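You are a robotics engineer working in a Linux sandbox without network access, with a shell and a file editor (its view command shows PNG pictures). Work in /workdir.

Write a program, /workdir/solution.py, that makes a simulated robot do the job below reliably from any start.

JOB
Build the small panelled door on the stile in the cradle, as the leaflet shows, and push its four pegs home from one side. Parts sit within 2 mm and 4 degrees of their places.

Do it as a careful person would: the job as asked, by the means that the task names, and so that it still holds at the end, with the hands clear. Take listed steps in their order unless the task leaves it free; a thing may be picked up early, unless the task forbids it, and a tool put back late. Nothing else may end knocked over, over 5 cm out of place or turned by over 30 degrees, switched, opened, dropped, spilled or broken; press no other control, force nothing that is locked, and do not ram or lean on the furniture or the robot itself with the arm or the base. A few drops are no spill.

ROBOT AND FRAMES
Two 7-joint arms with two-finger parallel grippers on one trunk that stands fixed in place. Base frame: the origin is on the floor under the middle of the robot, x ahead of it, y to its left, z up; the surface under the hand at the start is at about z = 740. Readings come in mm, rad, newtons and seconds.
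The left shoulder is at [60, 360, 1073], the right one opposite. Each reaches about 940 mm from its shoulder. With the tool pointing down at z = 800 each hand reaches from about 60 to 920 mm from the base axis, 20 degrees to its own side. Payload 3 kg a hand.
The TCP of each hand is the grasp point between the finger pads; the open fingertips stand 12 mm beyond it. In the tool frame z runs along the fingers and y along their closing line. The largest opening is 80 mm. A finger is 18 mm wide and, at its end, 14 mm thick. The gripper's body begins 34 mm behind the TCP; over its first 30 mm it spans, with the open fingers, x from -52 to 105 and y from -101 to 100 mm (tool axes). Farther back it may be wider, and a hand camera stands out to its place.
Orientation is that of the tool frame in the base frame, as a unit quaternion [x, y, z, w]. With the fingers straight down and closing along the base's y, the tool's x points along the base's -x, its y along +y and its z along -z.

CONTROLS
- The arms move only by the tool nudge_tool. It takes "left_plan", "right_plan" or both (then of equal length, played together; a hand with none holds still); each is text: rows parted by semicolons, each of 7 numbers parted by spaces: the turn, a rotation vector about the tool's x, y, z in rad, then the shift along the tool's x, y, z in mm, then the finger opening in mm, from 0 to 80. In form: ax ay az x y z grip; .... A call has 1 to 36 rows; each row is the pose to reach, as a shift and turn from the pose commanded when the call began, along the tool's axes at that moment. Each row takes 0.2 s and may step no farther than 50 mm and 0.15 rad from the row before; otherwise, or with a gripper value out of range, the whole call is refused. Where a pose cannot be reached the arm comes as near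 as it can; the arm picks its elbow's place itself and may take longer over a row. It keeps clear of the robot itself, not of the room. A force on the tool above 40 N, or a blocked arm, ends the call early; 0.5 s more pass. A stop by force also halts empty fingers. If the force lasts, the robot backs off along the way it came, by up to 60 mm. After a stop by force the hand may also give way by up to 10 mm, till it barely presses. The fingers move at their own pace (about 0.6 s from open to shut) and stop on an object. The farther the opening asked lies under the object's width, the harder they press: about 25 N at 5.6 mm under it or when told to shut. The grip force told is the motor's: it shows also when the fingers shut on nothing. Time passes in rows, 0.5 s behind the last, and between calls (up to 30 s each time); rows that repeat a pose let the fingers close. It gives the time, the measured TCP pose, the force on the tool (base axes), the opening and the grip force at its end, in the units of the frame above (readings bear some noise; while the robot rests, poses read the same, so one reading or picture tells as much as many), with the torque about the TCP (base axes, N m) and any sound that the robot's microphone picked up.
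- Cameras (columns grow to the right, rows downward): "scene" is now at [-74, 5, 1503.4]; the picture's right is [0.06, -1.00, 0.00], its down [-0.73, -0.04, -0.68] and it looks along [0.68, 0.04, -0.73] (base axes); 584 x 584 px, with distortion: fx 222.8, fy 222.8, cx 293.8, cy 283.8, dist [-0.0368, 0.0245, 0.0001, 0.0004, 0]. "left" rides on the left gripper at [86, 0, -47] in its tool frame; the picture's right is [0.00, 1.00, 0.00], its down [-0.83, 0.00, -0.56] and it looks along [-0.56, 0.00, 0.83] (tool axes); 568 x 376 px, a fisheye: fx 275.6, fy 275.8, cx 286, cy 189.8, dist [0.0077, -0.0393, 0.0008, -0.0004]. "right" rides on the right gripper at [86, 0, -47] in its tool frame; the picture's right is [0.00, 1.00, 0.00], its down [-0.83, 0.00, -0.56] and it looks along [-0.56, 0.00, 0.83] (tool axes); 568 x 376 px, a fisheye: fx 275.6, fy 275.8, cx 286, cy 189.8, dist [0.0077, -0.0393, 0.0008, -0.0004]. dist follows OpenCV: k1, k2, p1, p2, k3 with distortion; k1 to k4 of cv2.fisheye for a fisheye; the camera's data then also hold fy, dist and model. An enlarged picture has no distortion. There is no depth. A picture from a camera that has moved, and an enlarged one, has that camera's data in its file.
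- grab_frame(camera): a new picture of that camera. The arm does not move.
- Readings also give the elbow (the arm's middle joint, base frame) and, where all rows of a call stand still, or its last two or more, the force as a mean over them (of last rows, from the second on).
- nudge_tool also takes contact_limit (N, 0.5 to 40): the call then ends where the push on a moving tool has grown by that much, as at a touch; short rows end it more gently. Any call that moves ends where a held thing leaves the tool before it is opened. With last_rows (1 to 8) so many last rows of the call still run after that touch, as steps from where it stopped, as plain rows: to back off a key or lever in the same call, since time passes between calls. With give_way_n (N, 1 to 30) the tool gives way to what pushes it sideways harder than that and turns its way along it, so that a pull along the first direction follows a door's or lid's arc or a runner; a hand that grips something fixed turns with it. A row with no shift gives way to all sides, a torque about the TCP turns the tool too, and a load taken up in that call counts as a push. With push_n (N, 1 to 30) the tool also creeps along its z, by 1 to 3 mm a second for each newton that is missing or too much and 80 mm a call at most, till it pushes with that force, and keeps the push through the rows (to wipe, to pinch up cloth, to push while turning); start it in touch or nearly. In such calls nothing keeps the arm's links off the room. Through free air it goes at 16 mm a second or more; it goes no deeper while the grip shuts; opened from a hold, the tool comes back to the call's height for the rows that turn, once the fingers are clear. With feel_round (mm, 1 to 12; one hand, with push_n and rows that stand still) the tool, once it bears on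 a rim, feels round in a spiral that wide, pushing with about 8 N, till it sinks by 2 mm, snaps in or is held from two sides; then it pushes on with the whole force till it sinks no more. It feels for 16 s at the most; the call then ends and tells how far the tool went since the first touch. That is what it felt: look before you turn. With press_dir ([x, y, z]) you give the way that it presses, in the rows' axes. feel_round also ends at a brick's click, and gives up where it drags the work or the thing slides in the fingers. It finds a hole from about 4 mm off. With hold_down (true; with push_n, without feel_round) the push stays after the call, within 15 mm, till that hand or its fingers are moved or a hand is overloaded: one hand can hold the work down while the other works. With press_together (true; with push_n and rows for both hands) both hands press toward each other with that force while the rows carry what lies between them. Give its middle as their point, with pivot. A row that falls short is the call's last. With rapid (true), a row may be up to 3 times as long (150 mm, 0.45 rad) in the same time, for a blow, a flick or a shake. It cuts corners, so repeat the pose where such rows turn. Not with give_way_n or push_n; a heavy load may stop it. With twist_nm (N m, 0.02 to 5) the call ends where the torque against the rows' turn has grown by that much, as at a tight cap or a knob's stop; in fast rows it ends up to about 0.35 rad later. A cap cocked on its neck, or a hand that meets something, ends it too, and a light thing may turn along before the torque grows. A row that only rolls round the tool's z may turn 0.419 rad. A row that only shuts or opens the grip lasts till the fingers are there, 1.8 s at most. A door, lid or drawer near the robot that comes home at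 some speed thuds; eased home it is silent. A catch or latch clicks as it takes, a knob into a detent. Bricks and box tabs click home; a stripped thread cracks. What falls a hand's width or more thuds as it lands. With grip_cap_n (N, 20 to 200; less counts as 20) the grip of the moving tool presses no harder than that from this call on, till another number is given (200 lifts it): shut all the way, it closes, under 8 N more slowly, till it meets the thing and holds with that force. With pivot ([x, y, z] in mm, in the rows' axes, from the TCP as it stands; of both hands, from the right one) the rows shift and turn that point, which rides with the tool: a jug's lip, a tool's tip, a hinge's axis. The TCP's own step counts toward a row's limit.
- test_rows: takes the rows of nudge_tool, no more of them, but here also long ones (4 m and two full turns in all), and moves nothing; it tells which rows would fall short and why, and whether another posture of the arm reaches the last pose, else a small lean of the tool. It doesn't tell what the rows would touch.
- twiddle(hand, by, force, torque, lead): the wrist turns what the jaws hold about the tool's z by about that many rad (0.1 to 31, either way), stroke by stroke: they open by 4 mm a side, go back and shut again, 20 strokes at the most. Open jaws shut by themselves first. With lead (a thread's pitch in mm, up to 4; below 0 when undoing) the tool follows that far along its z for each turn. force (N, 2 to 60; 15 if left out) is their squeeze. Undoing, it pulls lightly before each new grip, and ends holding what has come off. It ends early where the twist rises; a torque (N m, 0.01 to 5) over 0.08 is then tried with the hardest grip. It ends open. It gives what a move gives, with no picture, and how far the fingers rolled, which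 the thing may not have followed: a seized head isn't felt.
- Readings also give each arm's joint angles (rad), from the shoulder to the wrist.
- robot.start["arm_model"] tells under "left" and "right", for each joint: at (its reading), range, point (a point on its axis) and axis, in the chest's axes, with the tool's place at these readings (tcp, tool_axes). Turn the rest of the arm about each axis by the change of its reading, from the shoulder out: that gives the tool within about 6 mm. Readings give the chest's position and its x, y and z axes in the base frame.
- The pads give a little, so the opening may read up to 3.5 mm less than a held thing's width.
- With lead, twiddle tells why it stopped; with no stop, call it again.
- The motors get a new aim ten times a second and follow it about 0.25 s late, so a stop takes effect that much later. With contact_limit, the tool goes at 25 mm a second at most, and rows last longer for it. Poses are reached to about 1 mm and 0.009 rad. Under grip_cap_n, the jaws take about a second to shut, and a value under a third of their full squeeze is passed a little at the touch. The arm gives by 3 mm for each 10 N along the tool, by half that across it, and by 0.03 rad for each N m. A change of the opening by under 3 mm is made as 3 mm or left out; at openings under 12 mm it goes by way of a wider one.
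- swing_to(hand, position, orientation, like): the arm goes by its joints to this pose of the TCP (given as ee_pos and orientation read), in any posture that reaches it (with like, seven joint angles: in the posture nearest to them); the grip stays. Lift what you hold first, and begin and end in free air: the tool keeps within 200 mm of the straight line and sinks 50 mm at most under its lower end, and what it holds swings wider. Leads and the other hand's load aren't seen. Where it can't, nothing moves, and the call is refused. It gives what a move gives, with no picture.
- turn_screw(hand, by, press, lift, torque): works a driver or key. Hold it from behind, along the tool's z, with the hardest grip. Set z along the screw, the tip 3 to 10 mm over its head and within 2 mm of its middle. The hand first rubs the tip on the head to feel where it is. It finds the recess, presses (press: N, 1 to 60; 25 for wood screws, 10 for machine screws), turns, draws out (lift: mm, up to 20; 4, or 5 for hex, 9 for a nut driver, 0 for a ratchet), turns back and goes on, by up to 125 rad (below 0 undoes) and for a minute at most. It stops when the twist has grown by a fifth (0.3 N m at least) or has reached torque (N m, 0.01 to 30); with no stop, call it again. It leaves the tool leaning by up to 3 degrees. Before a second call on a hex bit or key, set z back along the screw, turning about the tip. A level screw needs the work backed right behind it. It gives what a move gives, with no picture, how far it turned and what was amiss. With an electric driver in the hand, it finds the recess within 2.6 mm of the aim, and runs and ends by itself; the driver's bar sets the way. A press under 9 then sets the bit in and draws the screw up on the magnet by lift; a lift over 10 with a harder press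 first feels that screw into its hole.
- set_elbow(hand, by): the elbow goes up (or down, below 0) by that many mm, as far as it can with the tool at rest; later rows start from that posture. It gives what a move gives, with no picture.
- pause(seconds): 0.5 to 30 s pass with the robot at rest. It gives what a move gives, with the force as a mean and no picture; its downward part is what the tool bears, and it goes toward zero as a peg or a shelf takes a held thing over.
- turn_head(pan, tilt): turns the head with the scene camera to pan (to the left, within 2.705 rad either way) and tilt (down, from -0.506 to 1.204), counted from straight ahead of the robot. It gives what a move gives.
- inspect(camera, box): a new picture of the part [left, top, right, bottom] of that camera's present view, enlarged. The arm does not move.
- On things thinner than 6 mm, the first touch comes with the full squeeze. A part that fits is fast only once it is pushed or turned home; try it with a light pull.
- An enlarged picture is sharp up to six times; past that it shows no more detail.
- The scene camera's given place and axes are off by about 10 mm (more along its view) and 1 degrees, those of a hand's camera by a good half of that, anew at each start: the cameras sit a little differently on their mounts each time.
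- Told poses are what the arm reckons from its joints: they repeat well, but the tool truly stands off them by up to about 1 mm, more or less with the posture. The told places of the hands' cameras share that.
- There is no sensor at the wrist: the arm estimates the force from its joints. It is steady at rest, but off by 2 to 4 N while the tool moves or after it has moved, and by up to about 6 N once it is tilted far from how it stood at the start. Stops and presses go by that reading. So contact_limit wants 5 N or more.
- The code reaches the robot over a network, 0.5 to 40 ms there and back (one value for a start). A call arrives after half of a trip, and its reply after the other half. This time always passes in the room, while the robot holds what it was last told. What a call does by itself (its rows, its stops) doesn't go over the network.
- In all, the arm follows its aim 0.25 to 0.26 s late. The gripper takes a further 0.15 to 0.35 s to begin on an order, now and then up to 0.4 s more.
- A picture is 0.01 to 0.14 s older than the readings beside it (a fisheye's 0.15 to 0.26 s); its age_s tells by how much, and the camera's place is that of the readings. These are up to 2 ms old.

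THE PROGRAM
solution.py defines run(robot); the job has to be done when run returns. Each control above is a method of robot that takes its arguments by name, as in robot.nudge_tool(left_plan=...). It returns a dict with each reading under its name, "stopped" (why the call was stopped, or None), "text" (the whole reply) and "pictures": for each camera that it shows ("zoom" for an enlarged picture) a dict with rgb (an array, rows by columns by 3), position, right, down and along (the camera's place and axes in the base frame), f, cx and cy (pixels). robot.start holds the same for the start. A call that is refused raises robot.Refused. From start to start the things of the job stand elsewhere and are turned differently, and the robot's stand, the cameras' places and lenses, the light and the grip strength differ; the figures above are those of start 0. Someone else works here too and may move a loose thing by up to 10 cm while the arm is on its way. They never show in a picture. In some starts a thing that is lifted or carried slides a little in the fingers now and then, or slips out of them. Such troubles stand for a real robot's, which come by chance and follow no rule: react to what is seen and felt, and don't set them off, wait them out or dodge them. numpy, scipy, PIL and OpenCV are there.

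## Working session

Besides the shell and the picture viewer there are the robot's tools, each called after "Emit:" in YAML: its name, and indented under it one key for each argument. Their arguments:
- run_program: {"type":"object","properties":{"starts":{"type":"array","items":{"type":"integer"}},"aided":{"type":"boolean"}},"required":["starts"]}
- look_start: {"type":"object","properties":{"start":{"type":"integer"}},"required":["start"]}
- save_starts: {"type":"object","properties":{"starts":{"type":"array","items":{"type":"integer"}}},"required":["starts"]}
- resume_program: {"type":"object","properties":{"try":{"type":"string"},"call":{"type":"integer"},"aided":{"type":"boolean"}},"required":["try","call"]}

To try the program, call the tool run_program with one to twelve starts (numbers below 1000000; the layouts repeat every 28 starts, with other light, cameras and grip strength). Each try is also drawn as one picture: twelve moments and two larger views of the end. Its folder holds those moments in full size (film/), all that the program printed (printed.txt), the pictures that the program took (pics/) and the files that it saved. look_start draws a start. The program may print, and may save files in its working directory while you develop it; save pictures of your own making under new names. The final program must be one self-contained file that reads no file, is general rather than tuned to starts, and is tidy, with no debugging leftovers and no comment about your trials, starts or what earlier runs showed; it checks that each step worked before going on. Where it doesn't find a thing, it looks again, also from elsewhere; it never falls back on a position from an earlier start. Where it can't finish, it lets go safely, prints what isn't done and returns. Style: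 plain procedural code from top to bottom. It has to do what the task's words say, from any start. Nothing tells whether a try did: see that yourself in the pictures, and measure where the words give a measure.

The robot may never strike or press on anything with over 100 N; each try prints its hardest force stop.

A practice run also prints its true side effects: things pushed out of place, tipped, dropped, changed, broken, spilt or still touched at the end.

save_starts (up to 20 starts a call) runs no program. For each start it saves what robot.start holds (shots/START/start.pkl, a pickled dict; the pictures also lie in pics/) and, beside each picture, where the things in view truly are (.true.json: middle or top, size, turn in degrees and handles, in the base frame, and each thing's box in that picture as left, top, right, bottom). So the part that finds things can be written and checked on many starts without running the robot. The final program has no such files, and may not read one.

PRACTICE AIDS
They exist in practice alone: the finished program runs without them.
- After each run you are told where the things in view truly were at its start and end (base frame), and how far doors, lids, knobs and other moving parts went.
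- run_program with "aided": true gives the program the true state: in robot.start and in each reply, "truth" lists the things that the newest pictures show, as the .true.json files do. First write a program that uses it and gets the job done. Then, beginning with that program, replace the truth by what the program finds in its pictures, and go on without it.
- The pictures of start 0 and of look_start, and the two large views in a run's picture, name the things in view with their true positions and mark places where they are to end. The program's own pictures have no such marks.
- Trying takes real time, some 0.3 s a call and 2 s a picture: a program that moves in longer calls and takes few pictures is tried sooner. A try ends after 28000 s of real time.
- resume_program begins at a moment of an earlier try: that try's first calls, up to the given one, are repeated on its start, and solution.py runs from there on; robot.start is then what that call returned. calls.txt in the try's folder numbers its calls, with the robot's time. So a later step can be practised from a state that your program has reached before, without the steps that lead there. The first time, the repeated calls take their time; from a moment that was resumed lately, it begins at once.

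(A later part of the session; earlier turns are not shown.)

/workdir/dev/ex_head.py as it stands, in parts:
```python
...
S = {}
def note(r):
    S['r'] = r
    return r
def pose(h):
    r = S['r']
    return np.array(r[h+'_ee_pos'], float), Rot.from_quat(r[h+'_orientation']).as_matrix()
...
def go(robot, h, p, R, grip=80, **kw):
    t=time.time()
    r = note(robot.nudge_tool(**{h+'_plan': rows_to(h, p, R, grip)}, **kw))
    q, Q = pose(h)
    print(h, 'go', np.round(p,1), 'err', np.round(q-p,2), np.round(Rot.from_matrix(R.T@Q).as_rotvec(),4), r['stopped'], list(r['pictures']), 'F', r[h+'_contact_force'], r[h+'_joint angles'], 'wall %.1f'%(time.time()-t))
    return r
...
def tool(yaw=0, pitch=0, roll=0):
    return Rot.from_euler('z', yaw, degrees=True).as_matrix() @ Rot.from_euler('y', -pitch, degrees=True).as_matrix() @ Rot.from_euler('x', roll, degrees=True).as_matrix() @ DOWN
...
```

```bash
cd /workdir; cat runs/003_start3/printed.txt | cut -c1-230; ls runs/003_start3/pics | grep png; cat > dev/mont.py <<'EOF'
import sys, numpy as np
from PIL import Image
def mont(files, out, cols=2, scale=1.0):
    ims=[Image.open(f).convert('RGB') for f in files]
    w=int(max(i.width for i in ims)*scale); h=int(max(i.height for i in ims)*scale)
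    rows=(len(ims)+cols-1)//cols
    M=Image.new('RGB',(w*cols,h*rows))
    for k,i in enumerate(ims):
        M.paste(i.resize((int(i.width*scale),int(i.height*scale)),Image.LANCZOS),((k%cols)*w,(k//cols)*h))
    M.save(out)
if __name__=='__main__':
    mont(sys.argv[4:], sys.argv[1], int(sys.argv[2]), float(sys.argv[3]))
EOF
cd runs/003_start3/pics; python3 /workdir/dev/mont.py /tmp/a.png 2 1 $(ls *zoom.png | sed -n '1,2p;4p;6p');  python3 /workdir/dev/mont.py /tmp/b.png 2 1 $(ls *zoom.png | sed -n '7,10p')
```

```text
right go [ 560 -450 1100] err [-0.2  0.   0. ] [-0.002  0.     0.   ] None [] F [0.9, 1.0, -0.6] [-0.077, -0.14, -0.098, 2.154, -0.012, 1.129, -0.169] wall 0.5
time_s: 1.1
left_ee_pos: [625.4, 183.7, 1069.0]
left_orientation: [0.0, 1.0, 0.0, 0.0]
left_contact_force: [0.1, 0.2, -0.3]
left_ft_torque: [-0.01, -0.03, 0.01]
left_finger_gap: 79.9
left_gripper_force: 0.0
left_joint angles: [0.202, 0.136, 0.105, 1.902, -0.016, 1.103, 0.312]
left_elbow: [179.9, 326.9, 1374.9]
right_ee_pos: [559.8, -450.0, 1100.0]
right_orientation: [0.0, 1.0, 0.001, 0.0]
right_contact_force: [0.9, 1.0, -0.6]
right_ft_torque: [-0.08, 0.19, -0.01]
right_finger_gap: 79.9
right_gripper_force: 0.0
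right_joint angles: [-0.077, -0.14, -0.098, 2.154, -0.012, 1.129, -0.169]
right_elbow: [97.0, -370.7, 1397.1]
right joints allow a turn about the tool's z of: [2.269, -3.491]
chest position: [-0.1, 0.2, 1073.0]
chest axes: [[1.0, 0.0, 0.0001], [0.0, 1.0, -0.0002], [-0.0001, 0.0002, 1.0]]
head pan, tilt: [-0.003, 0.738]
left go [825.4  55.  951.7] err [-82.12  51.8   46.75] [ 0.     -0.2124  0.    ] None [] F [1.4, 0.8, 1.5] [0.293, 1.127, 0.117, 0.435, 0.002, 1.874, 0.36] wall 0.9
   zoom 1.62 times; it has an f, cx and cy of its own (568, 568, 3) wall 0.7
   zoom 4.88 times; it has an f, cx and cy of its own (568, 568, 3) wall 0.5
left go [825.4 -70.  951.7] err [-82.32 176.1   46.95] [ 0.     -0.2124  0.    ] None [] F [1.4, 0.3, 1.8] [0.293, 1.129, 0.117, 0.431, 0.002, 1.874, 0.36] wall 0.3
   zoom 1.62 times; it has an f, cx and cy of its own (568, 568, 3) wall 0.5
   zoom 4.88 times; it has an f, cx and cy of its own (568, 568, 3) wall 0.5
left go [725.   55.  918.6] err [-0.57  0.6   0.45] [-0.0003 -0.0006 -0.002 ] None [] F [-0.9, -1.1, 0.4] [0.449, 0.597, -0.007, 1.716, -0.286, 0.531, 0.67] wall 0.9
   zoom 1.62 times; it has an f, cx and cy of its own (568, 568, 3) wall 0.8
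   zoom 4.88 times; it has an f, cx and cy of its own (568, 568, 3) wall 0.5
left go [785.5  80.6 934.7] err [ 0.01 -0.31 -0.5 ] [0.0028 0.0002 0.006 ] None [] F [0.4, -2.0, -0.5] [0.173, 0.951, 0.351, 0.998, -0.298, 1.239, -0.918] wall 1.2
   zoom 1.62 times; it has an f, cx and cy of its own (568, 568, 3) wall 0.6
   zoom 4.88 times; it has an f, cx and cy of its own (568, 568, 3) wall 0.5
left go [683.4 413.  905.7] err [-0.92 -0.8  -0.45] [ 0.003  -0.0016 -0.0033] None [] F [2.6, -2.7, -1.2] [-0.096, 0.756, 0.033, 1.333, -0.052, 1.576, -0.049] wall 1.2
   zoom 1.62 times; it has an f, cx and cy of its own (568, 568, 3) wall 0.8
left go [617.9 465.1 896.8] err [0.46 0.23 0.14] [0.0014 0.0004 0.0022] None [] F [0.2, -1.5, 1.3] [-0.489, 0.302, 0.276, 2.192, 0.148, 0.611, -1.395] wall 1.1
   zoom 1.62 times; it has an f, cx and cy of its own (568, 568, 3) wall 0.6
left go [617.9 360.9 896.8] err [-0.94  0.17 -0.36] [ 0.0023 -0.0021 -0.0025] None [] F [1.0, -1.2, 0.4] [0.227, 0.264, -0.208, 2.257, -0.194, 0.55, 1.241] wall 1.6
   zoom 1.62 times; it has an f, cx and cy of its own (568, 568, 3) wall 0.8
left go [841.6 230.  948.6] err [-42.99  24.6   -9.94] [ 0.014  -0.0869 -0.1948] None [] F [1.8, -0.6, -1.3] [0.113, 1.199, 0.065, 0.457, -0.017, 1.745, 0.339] wall 1.2
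   zoom 1.62 times; it has an f, cx and cy of its own (568, 568, 3) wall 0.6
left go [809.9 312.6 925.5] err [ 0.08  0.56 -0.3 ] [-0.0039  0.0013  0.0014] None [] F [0.4, -1.2, 1.6] [-0.215, 0.784, 0.34, 1.347, -0.094, 0.976, -1.15] wall 1.3
   zoom 1.62 times; it has an f, cx and cy of its own (568, 568, 3) wall 0.8
left go [809.9 147.4 925.5] err [ 0.38 -0.26  0.7 ] [ 0.0013  0.0046 -0.0039] None [] F [-0.1, -1.6, 2.4] [0.449, 0.944, -0.237, 1.019, 0.024, 1.183, 1.524] wall 1.8
   zoom 1.62 times; it has an f, cx and cy of its own (568, 568, 3) wall 0.6
left go [ 560  450 1100] err [0.6 0.  1.3] [0.002 0.002 0.004] None [] F [1.5, -1.3, -0.6] [0.126, -0.145, -0.291, 2.149, -0.044, 1.133, -0.147] wall 1.0
right go [ 655.  -365.   894.6] err [-0.57  0.1   1.35] [ 0.0039 -0.0006 -0.0007] None [] F [-0.9, -0.4, 0.9] [0.021, 0.309, -0.026, 2.299, 0.03, 0.185, -0.031] wall 1.0
   zoom 1.62 times; it has an f, cx and cy of its own (568, 568, 3) wall 0.6
   zoom 4.88 times; it has an f, cx and cy of its own (568, 568, 3) wall 0.5
right go [ 756.8 -365.   907.8] err [-3.33  0.2  -1.6 ] [-0.0009 -0.0327 -0.0044] None [] F [1.7, 0.7, -0.4] [0.003, 1.121, -0.026, 0.675, 0.019, 1.836, -0.016] wall 1.0
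   zoom 1.62 times; it has an f, cx and cy of its own (568, 568, 3) wall 0.6
   zoom 4.88 times; it has an f, cx and cy of its own (568, 568, 3) wall 0.5
right go [ 722.6 -360.   946.1] err [-0.59 -0.2  -0.03] [ 0.0036  0.0033 -0.0027] None [] F [1.1, 0.3, -1.0] [0.03, 0.363, -0.03, 2.039, 0.019, 0.394, -0.014] wall 0.9
   zoom 1.62 times; it has an f, cx and cy of its own (568, 568, 3) wall 0.8
right go [ 837.1 -432.9  971.1] err [0.16 0.01 0.77] [-0.0014 -0.0045  0.0005] None [] F [0.0, 0.1, 0.2] [-0.286, 0.92, 0.283, 0.953, -0.047, 1.279, -1.497] wall 1.1
   zoom 1.62 times; it has an f, cx and cy of its own (568, 568, 3) wall 0.6
right go [ 837.2 -360.  1007.8] err [ -1.56 -48.8  -25.62] [ 0.1187 -0.3419 -0.9303] None [] F [0.6, 0.0, 0.3] [-0.112, 1.136, 0.134, 0.483, -0.08, 1.618, -0.979] wall 0.7
   zoom 1.62 times; it has an f, cx and cy of its own (568, 568, 3) wall 0.6
right go [ 782.  -240.5  928.4] err [-0.87 -0.39  0.22] [ 0.0015 -0.0018 -0.0013] None [] F [1.1, 0.6, 0.2] [-0.07, 0.7, 0.258, 1.456, 0.003, 0.948, -1.274] wall 0.8
   zoom 1.62 times; it has an f, cx and cy of its own (568, 568, 3) wall 0.8
   zoom 4.88 times; it has an f, cx and cy of its own (568, 568, 3) wall 0.5
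000_left.png
000_right.png
000_scene.png
003_zoom.png
004_zoom.png
006_zoom.png
007_zoom.png
010_zoom.png
011_zoom.png
013_zoom.png
014_zoom.png
017_zoom.png
019_zoom.png
022_zoom.png
024_zoom.png
027_zoom.png
029_zoom.png
033_zoom.png
034_zoom.png
036_zoom.png
037_zoom.png
040_zoom.png
042_zoom.png
044_zoom.png
047_zoom.png
048_zoom.png
```

View /tmp/a.png

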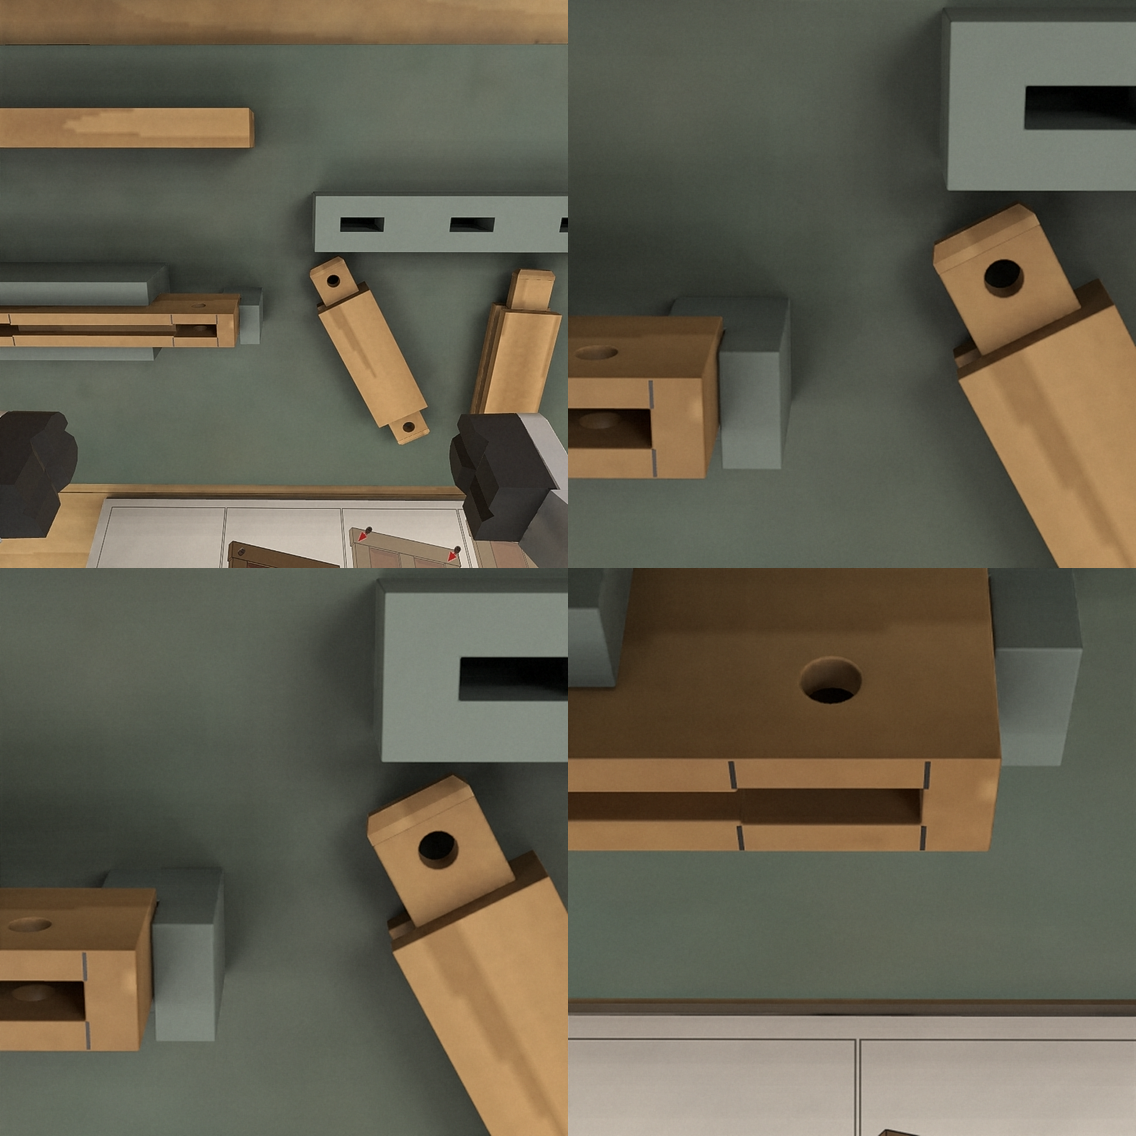

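View /tmp/b.png

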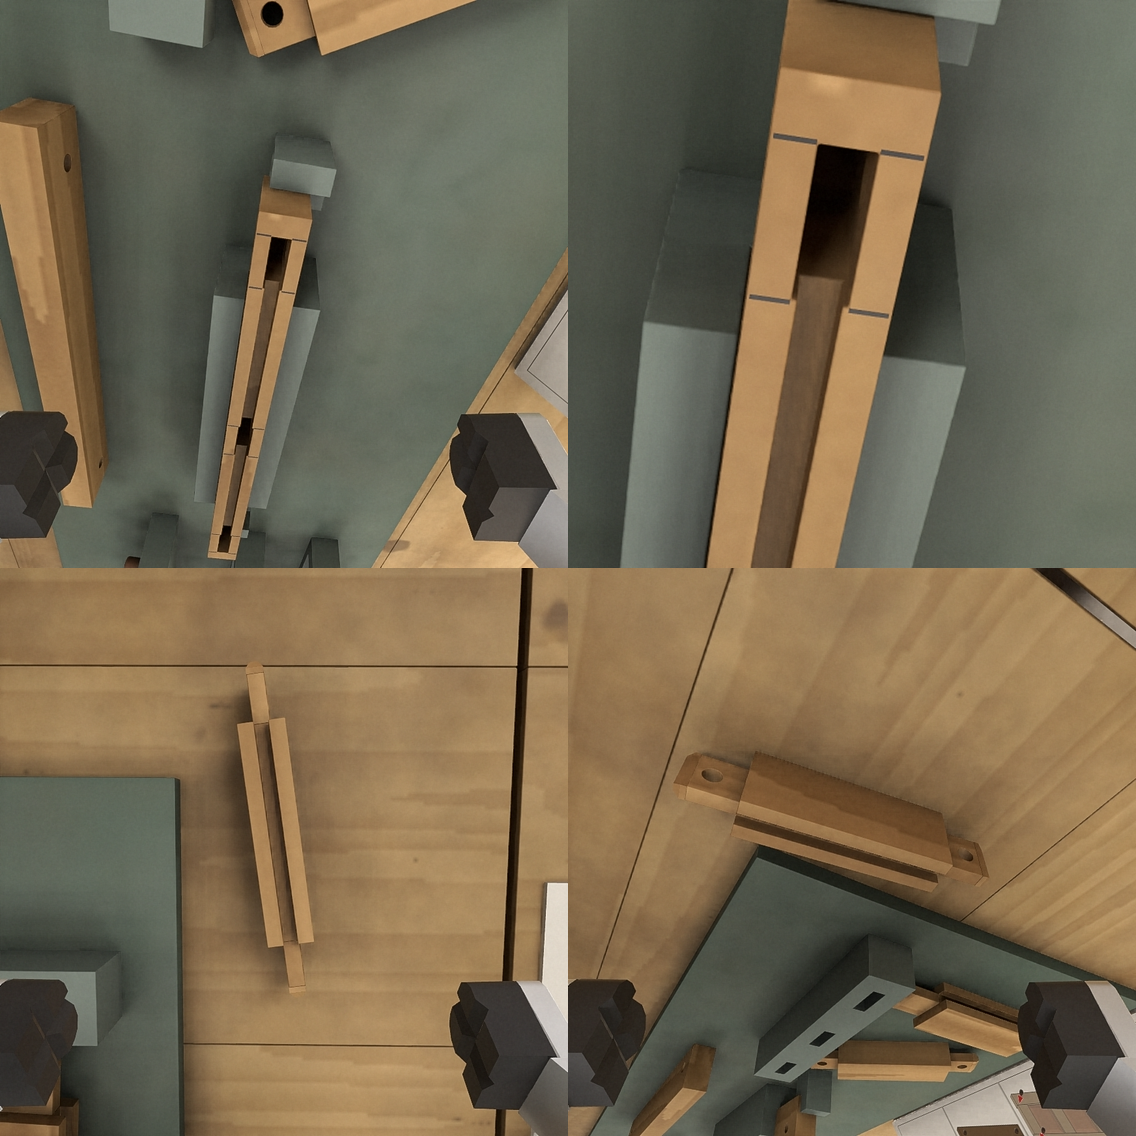

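```bash
cd /workdir/runs/003_start3/pics; python3 /workdir/dev/mont.py /tmp/a.png 2 1 022_zoom.png 024_zoom.png 027_zoom.png 029_zoom.png;  python3 /workdir/dev/mont.py /tmp/b.png 2 1 034_zoom.png 037_zoom.png 040_zoom.png 042_zoom.png; cat 004_zoom.json; cat ../calls.txt | head
```

```text
{"position": [675.5, 106.0, 1069.1], "right": [0.0003, 1.0, -0.0005], "down": [0.9598, -0.0001, 0.2807], "along": [0.2807, -0.0006, -0.9598], "f": 1345.9, "cx": 286.5, "cy": 285.5, "age_s": 0.214}1 1.1 s nudge_tool
2 2.9 s nudge_tool
3 2.9 s inspect
4 2.9 s inspect
5 3.7 s nudge_tool
6 3.7 s inspect
7 3.7 s inspect
8 5.7 s nudge_tool
9 5.7 s inspect
10 5.8 s inspect
```

View /tmp/a.png

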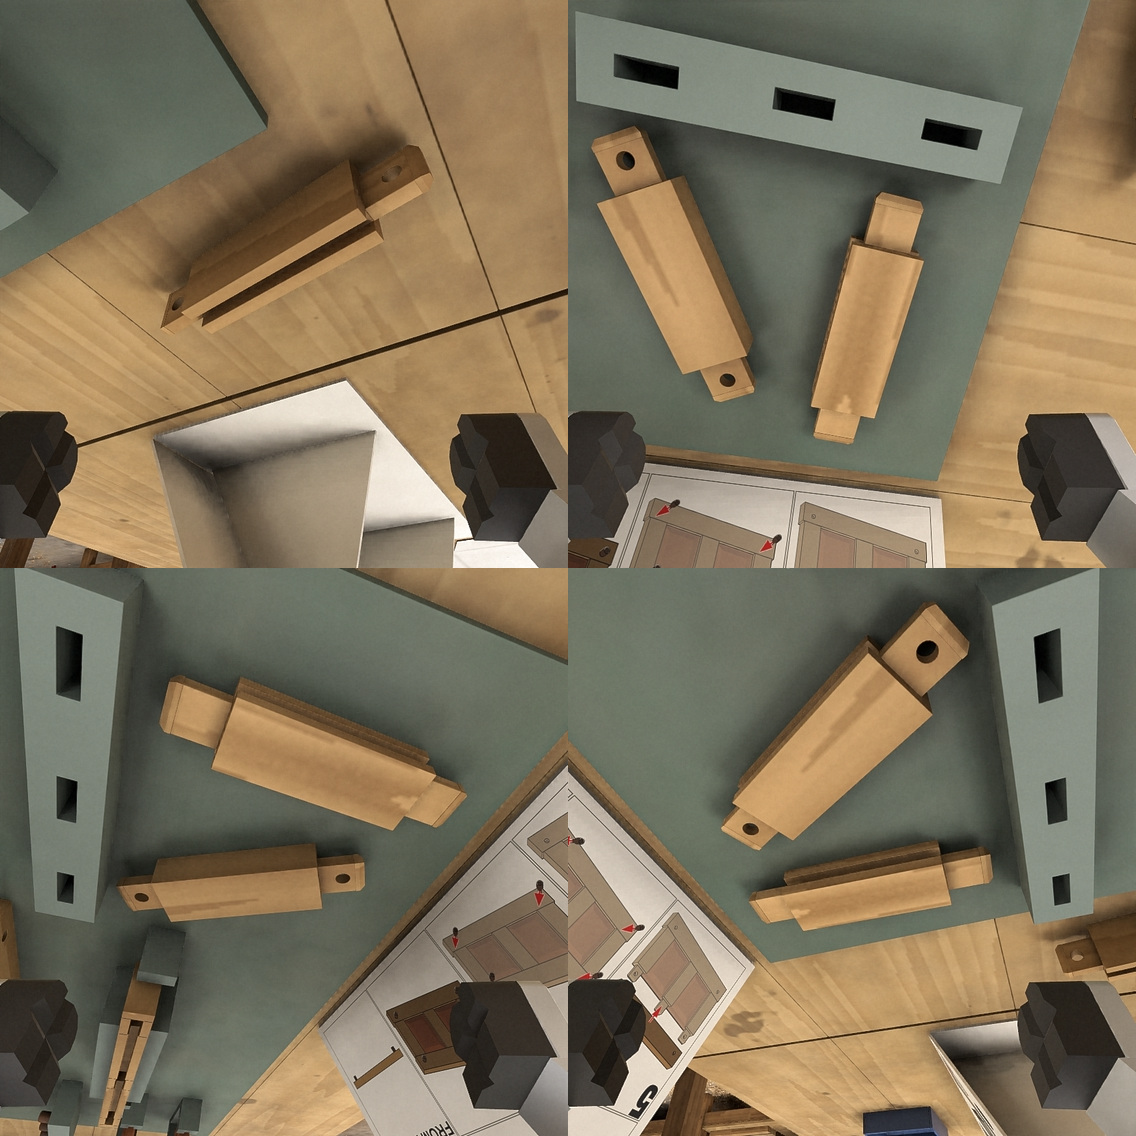

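View /tmp/b.png

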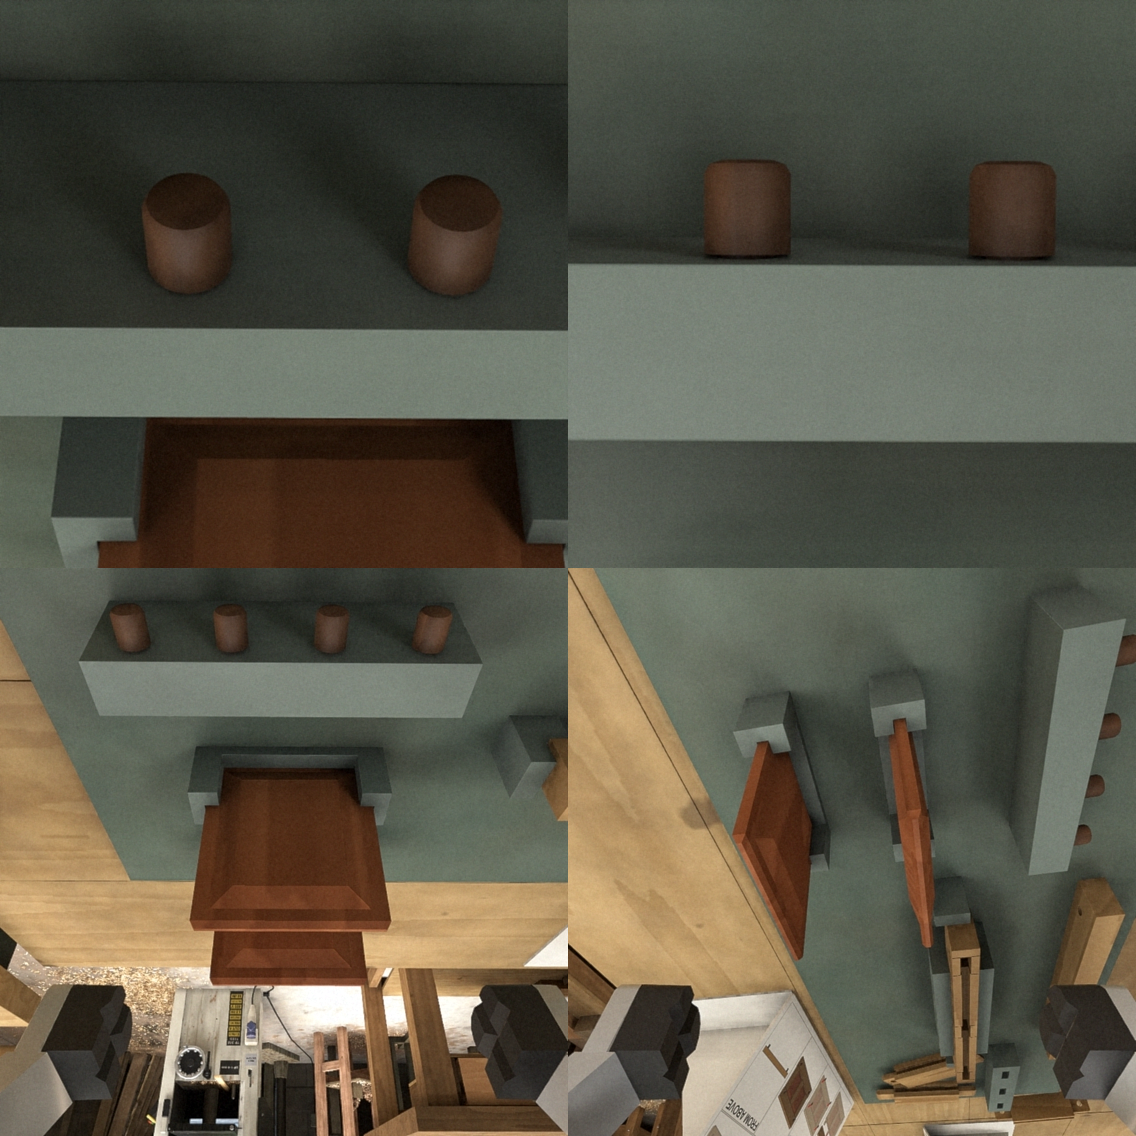

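```bash
cd /workdir; cat > dev/kin.py <<'EOF'
import numpy as np
from scipy.spatial.transform import Rotation as Rot
def frame(R=np.eye(3), p=(0,0,0)):
    T=np.eye(4); T[:3,:3]=R; T[:3,3]=p; return T
def make_arm(start,h):
    m=start['arm_model'][h]
    C=np.array(start['chest axes']).T; c=np.array(start['chest position'])
    ax=np.array(m['axis'])@C.T; ax/=np.linalg.norm(ax,axis=1)[:,None]
    A=Rot.from_matrix(C@np.array(m['tool_axes']).T).as_matrix()
    return dict(at=np.array(m['at']),rng=np.array(m['range']),pt=np.array(m['point'])@C.T+c,ax=ax,T=frame(A,C@m['tcp']+c))
def fk(a,q):
    T=np.eye(4); P=[];A=[]
    for i in range(7):
        P.append(T[:3,:3]@a['pt'][i]+T[:3,3]); A.append(T[:3,:3]@a['ax'][i])
        R=Rot.from_rotvec(a['ax'][i]*(q[i]-a['at'][i])).as_matrix()
        T=T@frame(R,a['pt'][i]-R@a['pt'][i])
    return T@a['T'],np.array(P),np.array(A)
def ik(a,T,q,n=100):
    q=np.array(q,float)
    for _ in range(n):
        F,P,A=fk(a,q)
        e=np.r_[(T[:3,3]-F[:3,3])/300,Rot.from_matrix(T[:3,:3]@F[:3,:3].T).as_rotvec()]
        if np.linalg.norm(e)<1e-5: break
        J=np.vstack([np.cross(A,F[:3,3]-P).T/300,A.T])
        d=J.T@np.linalg.solve(J@J.T+1e-3*np.eye(6),e)
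        q=np.clip(q+d*min(1,0.4/np.abs(d).max()),a['rng'][:,0]+.05,a['rng'][:,1]-.05)
    return q,np.linalg.norm(e)
EOF
cat dev/ex_head.py dev/kin.py > solution.py; cat >> solution.py <<'EOF'
def swing(robot,h,p,R,seed):
    a=make_arm(robot.start,h)
    q,e=ik(a,frame(R,p),seed)
    print('ik',np.round(q,3),e)
    try:
        r=note(robot.swing_to(hand=h,position=list(map(float,p)),orientation=list(Rot.from_matrix(R).as_quat()),like=list(q)))
    except robot.Refused as ex:
        print('refused',ex); return
    print('  got',r[h+'_joint angles'],r[h+'_ee_pos'],r['time_s'],r['stopped'], r['text'].split('\n')[0], np.round(fk(a,r[h+'_joint angles'])[0][:3,3],1))
def run(robot):
    note(robot.start)
    Y=-70
    r=go(robot,'right',[600,-350,1000],tool())
    for k in range(4):
        r=note(robot.pause(seconds=0.5)); print(r['time_s'],r['right_ee_pos'],r['right_orientation'],r['right_contact_force'])
    for box in ([0,0,568,376],[98,2,474,378],[0,0,376,376],[192,0,568,376],[200,200,376,376],[100,250,480,376],[-50,-50,600,600]):
        try:
            r=robot.inspect(camera='right',box=box); z=r['pictures']['zoom']; print(box,r['text'],z['rgb'].shape,z['f'],z['cx'],z['cy'],z['position'],z['along'],list(r))
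        except robot.Refused as e: print('refused',e)
    print(robot.test_rows(right_plan='0 0 0 -400 0 0 80;0 0 0 -100 0 0 80'))
    q=S['r']['right_joint angles']
    swing(robot,'right',[600,-300,950],tool(180,0),[0,0.2,0,2,0,1,-2.9])
    swing(robot,'right',[600,-300,900],tool(0,75)@Rot.from_euler('z',180,degrees=True).as_matrix(),[0,0.2,0,2,0,0,-2.9])
    robot.inspect(camera='scene',box=[200,150,450,400])
    go(robot,'right',[640,-300,900],tool(0,75)@Rot.from_euler('z',180,degrees=True).as_matrix())
    go(robot,'right',[640,-100,900],tool(0,75)@Rot.from_euler('z',180,degrees=True).as_matrix())
    go(robot,'right',[640,-300,900],tool(0,75)@Rot.from_euler('z',180,degrees=True).as_matrix())
    swing(robot,'right',[550,-100,1000],tool(90,90)@Rot.from_euler('z',180,degrees=True).as_matrix(),[0,0.2,0,2,1.5,1,-1])
    swing(robot,'left',[550,100,1000],tool(-90,90)@Rot.from_euler('z',180,degrees=True).as_matrix(),[0,0.2,0,2,1.5,1,-1])
    robot.inspect(camera='scene',box=[200,130,400,330])
    robot.inspect(camera='left',box=[0,0,568,376])
    r=go(robot,'right',[550,-100,1000],pose('right')[1],grip=0); print(r['text'])
    r=note(robot.pause(seconds=1)); print(r['text'])
    robot.inspect(camera='right',box=[200,200,376,376])
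EOF
```

```text
(no output)
```

Emit:
run_program:
  starts: [3]

```text
start 3: the program ran to its end; ended at 35 s after 26 calls; force stops 0; side effects: none; picture: runs/004_start3/film.png
truly, at the start (base frame, mm): end rail middle [832.0, 176.0, 763.0], turned -62.0 degrees; end rail middle [648.0, 413.0, 760.0], turned -121.0 degrees; middle rail middle [846.0, 282.0, 763.0], turned 87.0 degrees; raised panel middle [820.0, -360.0, 812.0], turned -90.0 degrees; raised panel middle [895.0, -360.0, 812.0], turned -90.0 degrees; grooved stile middle [672.0, -60.0, 772.0], turned -90.0 degrees; door peg middle [723.0, -305.0, 792.0], turned -90.0 degrees; door peg middle [723.0, -345.0, 792.0], turned -90.0 degrees; door peg middle [723.0, -385.0, 792.0], turned -90.0 degrees; door peg middle [723.0, -425.0, 792.0], turned -90.0 degrees; grooved stile middle [790.0, -70.0, 796.0], turned -90.0 degrees; door jig board middle [790.0, -70.0, 772.0], turned -90.0 degrees
truly, at the end (base frame, mm): end rail middle [832.0, 176.0, 763.0], turned -62.0 degrees; end rail middle [648.0, 413.0, 760.0], turned -121.0 degrees; middle rail middle [846.0, 282.0, 763.0], turned 87.0 degrees; raised panel middle [820.0, -360.0, 812.0], turned -90.0 degrees; raised panel middle [895.0, -360.0, 812.0], turned -90.0 degrees; grooved stile middle [672.0, -60.0, 772.0], turned -90.0 degrees; door peg middle [723.0, -305.0, 792.0], turned -90.0 degrees; door peg middle [723.0, -345.0, 792.0], turned -90.0 degrees; door peg middle [723.0, -385.0, 792.0], turned -90.0 degrees; door peg middle [723.0, -425.0, 792.0], turned -90.0 degrees; grooved stile middle [790.0, -70.0, 796.0], turned -90.0 degrees; door jig board middle [790.0, -70.0, 772.0], turned -90.0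 degrees
 -0.4] [-0.004   0.0008  0.002 ] None [] F [-1.2, 2.1, -0.1] [-0.628, 0.929, 1.141, 2.293, -2.737, 1.283, -0.902] wall 0.7
right go [ 640 -300  900] err [ 0.4 31.4  1.4] [-0.0076  0.0064 -0.0033] None [] F [-1.9, 3.0, -0.7] [0.951, 0.407, -0.714, 2.382, -2.866, 0.82, 0.138] wall 1.9
ik [0.031 0.289 0.092 2.282 1.657 1.485 0.566] 2.430613475766972e-06
  got [0.061, 0.29, 0.059, 2.283, 1.663, 1.494, 0.567] [549.9, -100.2, 999.8] 28.8 None time_s: 28.8 [ 550.  -100.7  999.2]
ik [0.031 0.289 0.092 2.282 1.657 1.485 0.566] 2.43969471039767e-06
  got [0.012, 0.293, 0.112, 2.278, 1.651, 1.485, 0.567] [550.6, 100.1, 1000.1] 31.8 None time_s: 31.8 [ 550.    99.4 1000.2]
right go [ 550 -100 1000] err [-0.2 -0.1 -0.1] [0.    0.002 0.002] None [] F [2.5, 4.5, -0.7] [0.061, 0.29, 0.059, 2.283, 1.663, 1.494, 0.567] wall 0.6
time_s: 33.4
left_ee_pos: [550.1, 99.8, 1000.1]
left_orientation: [0.499, -0.501, 0.499, 0.501]
left_contact_force: [-1.4, -1.9, -2.2]
left_ft_torque: [-0.28, -0.4, 0.04]
left_finger_gap: 79.9
left_gripper_force: 0.0
left_joint angles: [0.012, 0.293, 0.112, 2.279, 1.651, 1.484, 0.565]
left_elbow: [230.2, 349.0, 1351.9]
right_ee_pos: [549.8, -100.1, 999.9]
right_orientation: [-0.5, -0.499, -0.5, 0.501]
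right_contact_force: [2.5, 4.5, -0.7]
right_ft_torque: [-0.11, -0.1, -0.05]
right_finger_gap: 0.0
right_gripper_force: 18.8
right_joint angles: [0.061, 0.29, 0.059, 2.283, 1.663, 1.494, 0.567]
right_elbow: [229.0, -344.9, 1352.2]
right joints allow a turn about the tool's z of: [1.396, -4.189]
chest position: [-0.0, 0.0, 1073.0]
chest axes: [[1.0, 0.0, 0.0], [0.0, 1.0, 0.0], [0.0, 0.0, 1.0]]
head pan, tilt: [-0.003, 0.738]
time_s: 34.9
left_ee_pos: [550.1, 99.8, 1000.0]
left_orientation: [-0.499, 0.501, -0.499, -0.501]
left_contact_force: [-1.3, -1.9, -2.2]
left_mean force: [-1.38, -1.96, -2.23]
left_ft_torque: [-0.28, -0.4, 0.02]
left_finger_gap: 79.9
left_gripper_force: 0.2
left_joint angles: [0.012, 0.293, 0.112, 2.279, 1.651, 1.484, 0.565]
left_elbow: [230.2, 349.0, 1351.9]
right_ee_pos: [549.7, -100.1, 999.9]
right_orientation: [-0.5, -0.499, -0.5, 0.501]
right_contact_force: [2.6, 4.6, -0.8]
right_mean force: [2.46, 4.54, -0.74]
right_ft_torque: [-0.1, -0.09, -0.03]
right_finger_gap: 0.0
right_gripper_force: 19.1
right_joint angles: [0.061, 0.29, 0.059, 2.283, 1.663, 1.494, 0.567]
right_elbow: [229.0, -344.9, 1352.2]
chest position: [-0.0, 0.0, 1073.0]
chest axes: [[1.0, 0.0, 0.0], [0.0, 1.0, 0.0], [0.0, 0.0, 1.0]]
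head pan, tilt: [-0.003, 0.738]
```

```bash
cd /workdir; cat runs/004_start3/printed.txt | cut -c1-330 | grep -v '^left_\|^chest\|^head'; ls runs/004_start3/pics | grep png | tr '\n' ' '
```

```text
right go [ 600 -350 1000] err [ 0.1 -0.3 -0.3] [0. 0. 0.] None [] F [0.7, 0.8, 0.1] [0.0, 0.059, 0.017, 2.189, -0.002, 0.894, 0.019] wall 0.9
3.1 [600.1, -350.3, 999.8] [0.0, 1.0, 0.0, 0.0] [0.7, 0.8, 0.0]
4.2 [600.1, -350.3, 999.8] [0.0, 1.0, 0.0, 0.0] [0.7, 0.8, 0.1]
5.2 [600.1, -350.3, 999.8] [0.0, 1.0, 0.0, 0.0] [0.6, 0.7, 0.1]
6.2 [600.1, -350.3, 999.8] [0.0, 1.0, 0.0, 0.0] [0.6, 0.7, 0.1]
[0, 0, 568, 376] 0.48 times; it has an f, cx and cy of its own (568, 568, 3) 132.4 283.8 283.8 [ 513.6 -350.4 1047.4] [ 5.607e-01 -1.000e-04 -8.280e-01] ['stopped', 'text', '0.48 times; it has an f, cx and cy of its own', 'pictures']
refused 378 is not a number from 0 to 376
[0, 0, 376, 376] 0.48 times; it has an f, cx and cy of its own (568, 568, 3) 132.4 283.8 283.8 [ 513.6 -350.4 1047.4] [ 5.607e-01 -1.000e-04 -8.280e-01] ['stopped', 'text', '0.48 times; it has an f, cx and cy of its own', 'pictures']
[192, 0, 568, 376] 0.48 times; it has an f, cx and cy of its own (568, 568, 3) 132.4 283.8 283.8 [ 513.6 -350.4 1047.4] [ 5.607e-01 -1.000e-04 -8.280e-01] ['stopped', 'text', '0.48 times; it has an f, cx and cy of its own', 'pictures']
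[200, 200, 376, 376] 2.54 times; it has an f, cx and cy of its own (568, 568, 3) 699.1 276.8 -26.0 [ 513.6 -350.4 1047.4] [ 5.607e-01 -1.000e-04 -8.280e-01] ['stopped', 'text', '2.54 times; it has an f, cx and cy of its own', 'pictures']
[100, 250, 480, 376] 0.94 times; it has an f, cx and cy of its own (568, 568, 3) 257.7 273.2 113.9 [ 513.6 -350.4 1047.4] [ 5.607e-01 -1.000e-04 -8.280e-01] ['stopped', 'text', '0.94 times; it has an f, cx and cy of its own', 'pictures']
refused -50 is not a number from 0 to 568
{'stopped': None, 'text': 'right hand would fall short: row 1, 2 (row 1: the arm is stretched; short by 145.0 mm and 0.0 rad; another posture of the arm reaches the last pose)', 'right hand would fall short': 'row 1, 2 (row 1: the arm is stretched; short by 145.0 mm and 0.0 rad; another posture of the arm reaches the last pose)'
ik [ 0.049  0.147  0.063  2.22  -0.013  0.775 -3.022] 9.378897995594319e-07
  got [0.007, 0.145, 0.105, 2.222, -0.023, 0.773, -3.016] [599.7, -299.9, 950.3] 11.9 None time_s: 11.9 [ 599.9 -300.1  950.6]
ik [ 1.412  1.304 -1.117  2.755  0.149 -0.526 -1.928] 0.9287192764013473
refused it found no way there; nothing moved
right go [ 640 -300  900] err [-4.  -0.1  5.9] [-0.0012 -0.1541  0.0016] None [] F [-1.3, 2.4, 0.8] [-1.218, 0.815, 1.241, 2.41, -2.855, 0.813, -0.941] wall 2.1
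right go [ 640 -100  900] err [-0.3  1.  -0.4] [-0.004   0.0008  0.002 ] None [] F [-1.2, 2.1, -0.1] [-0.628, 0.929, 1.141, 2.293, -2.737, 1.283, -0.902] wall 0.7
right go [ 640 -300  900] err [ 0.4 31.4  1.4] [-0.0076  0.0064 -0.0033] None [] F [-1.9, 3.0, -0.7] [0.951, 0.407, -0.714, 2.382, -2.866, 0.82, 0.138] wall 1.9
ik [0.031 0.289 0.092 2.282 1.657 1.485 0.566] 2.430613475766972e-06
  got [0.061, 0.29, 0.059, 2.283, 1.663, 1.494, 0.567] [549.9, -100.2, 999.8] 28.8 None time_s: 28.8 [ 550.  -100.7  999.2]
ik [0.031 0.289 0.092 2.282 1.657 1.485 0.566] 2.43969471039767e-06
  got [0.012, 0.293, 0.112, 2.278, 1.651, 1.485, 0.567] [550.6, 100.1, 1000.1] 31.8 None time_s: 31.8 [ 550.    99.4 1000.2]
right go [ 550 -100 1000] err [-0.2 -0.1 -0.1] [0.    0.002 0.002] None [] F [2.5, 4.5, -0.7] [0.061, 0.29, 0.059, 2.283, 1.663, 1.494, 0.567] wall 0.6
time_s: 33.4
right_ee_pos: [549.8, -100.1, 999.9]
right_orientation: [-0.5, -0.499, -0.5, 0.501]
right_contact_force: [2.5, 4.5, -0.7]
right_ft_torque: [-0.11, -0.1, -0.05]
right_finger_gap: 0.0
right_gripper_force: 18.8
right_joint angles: [0.061, 0.29, 0.059, 2.283, 1.663, 1.494, 0.567]
right_elbow: [229.0, -344.9, 1352.2]
right joints allow a turn about the tool's z of: [1.396, -4.189]
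time_s: 34.9
right_ee_pos: [549.7, -100.1, 999.9]
right_orientation: [-0.5, -0.499, -0.5, 0.501]
right_contact_force: [2.6, 4.6, -0.8]
right_mean force: [2.46, 4.54, -0.74]
right_ft_torque: [-0.1, -0.09, -0.03]
right_finger_gap: 0.0
right_gripper_force: 19.1
right_joint angles: [0.061, 0.29, 0.059, 2.283, 1.663, 1.494, 0.567]
right_elbow: [229.0, -344.9, 1352.2]
000_left.png 000_right.png 000_scene.png 007_zoom.png 008_zoom.png 009_zoom.png 010_zoom.png 011_zoom.png 016_zoom.png 024_zoom.png 025_zoom.png 029_zoom.png 
```

```bash
cd /workdir/runs/004_start3/pics; python3 /workdir/dev/mont.py /tmp/a.png 2 1 007_zoom.png 024_zoom.png 025_zoom.png 029_zoom.png
```

```text
(no output)
```

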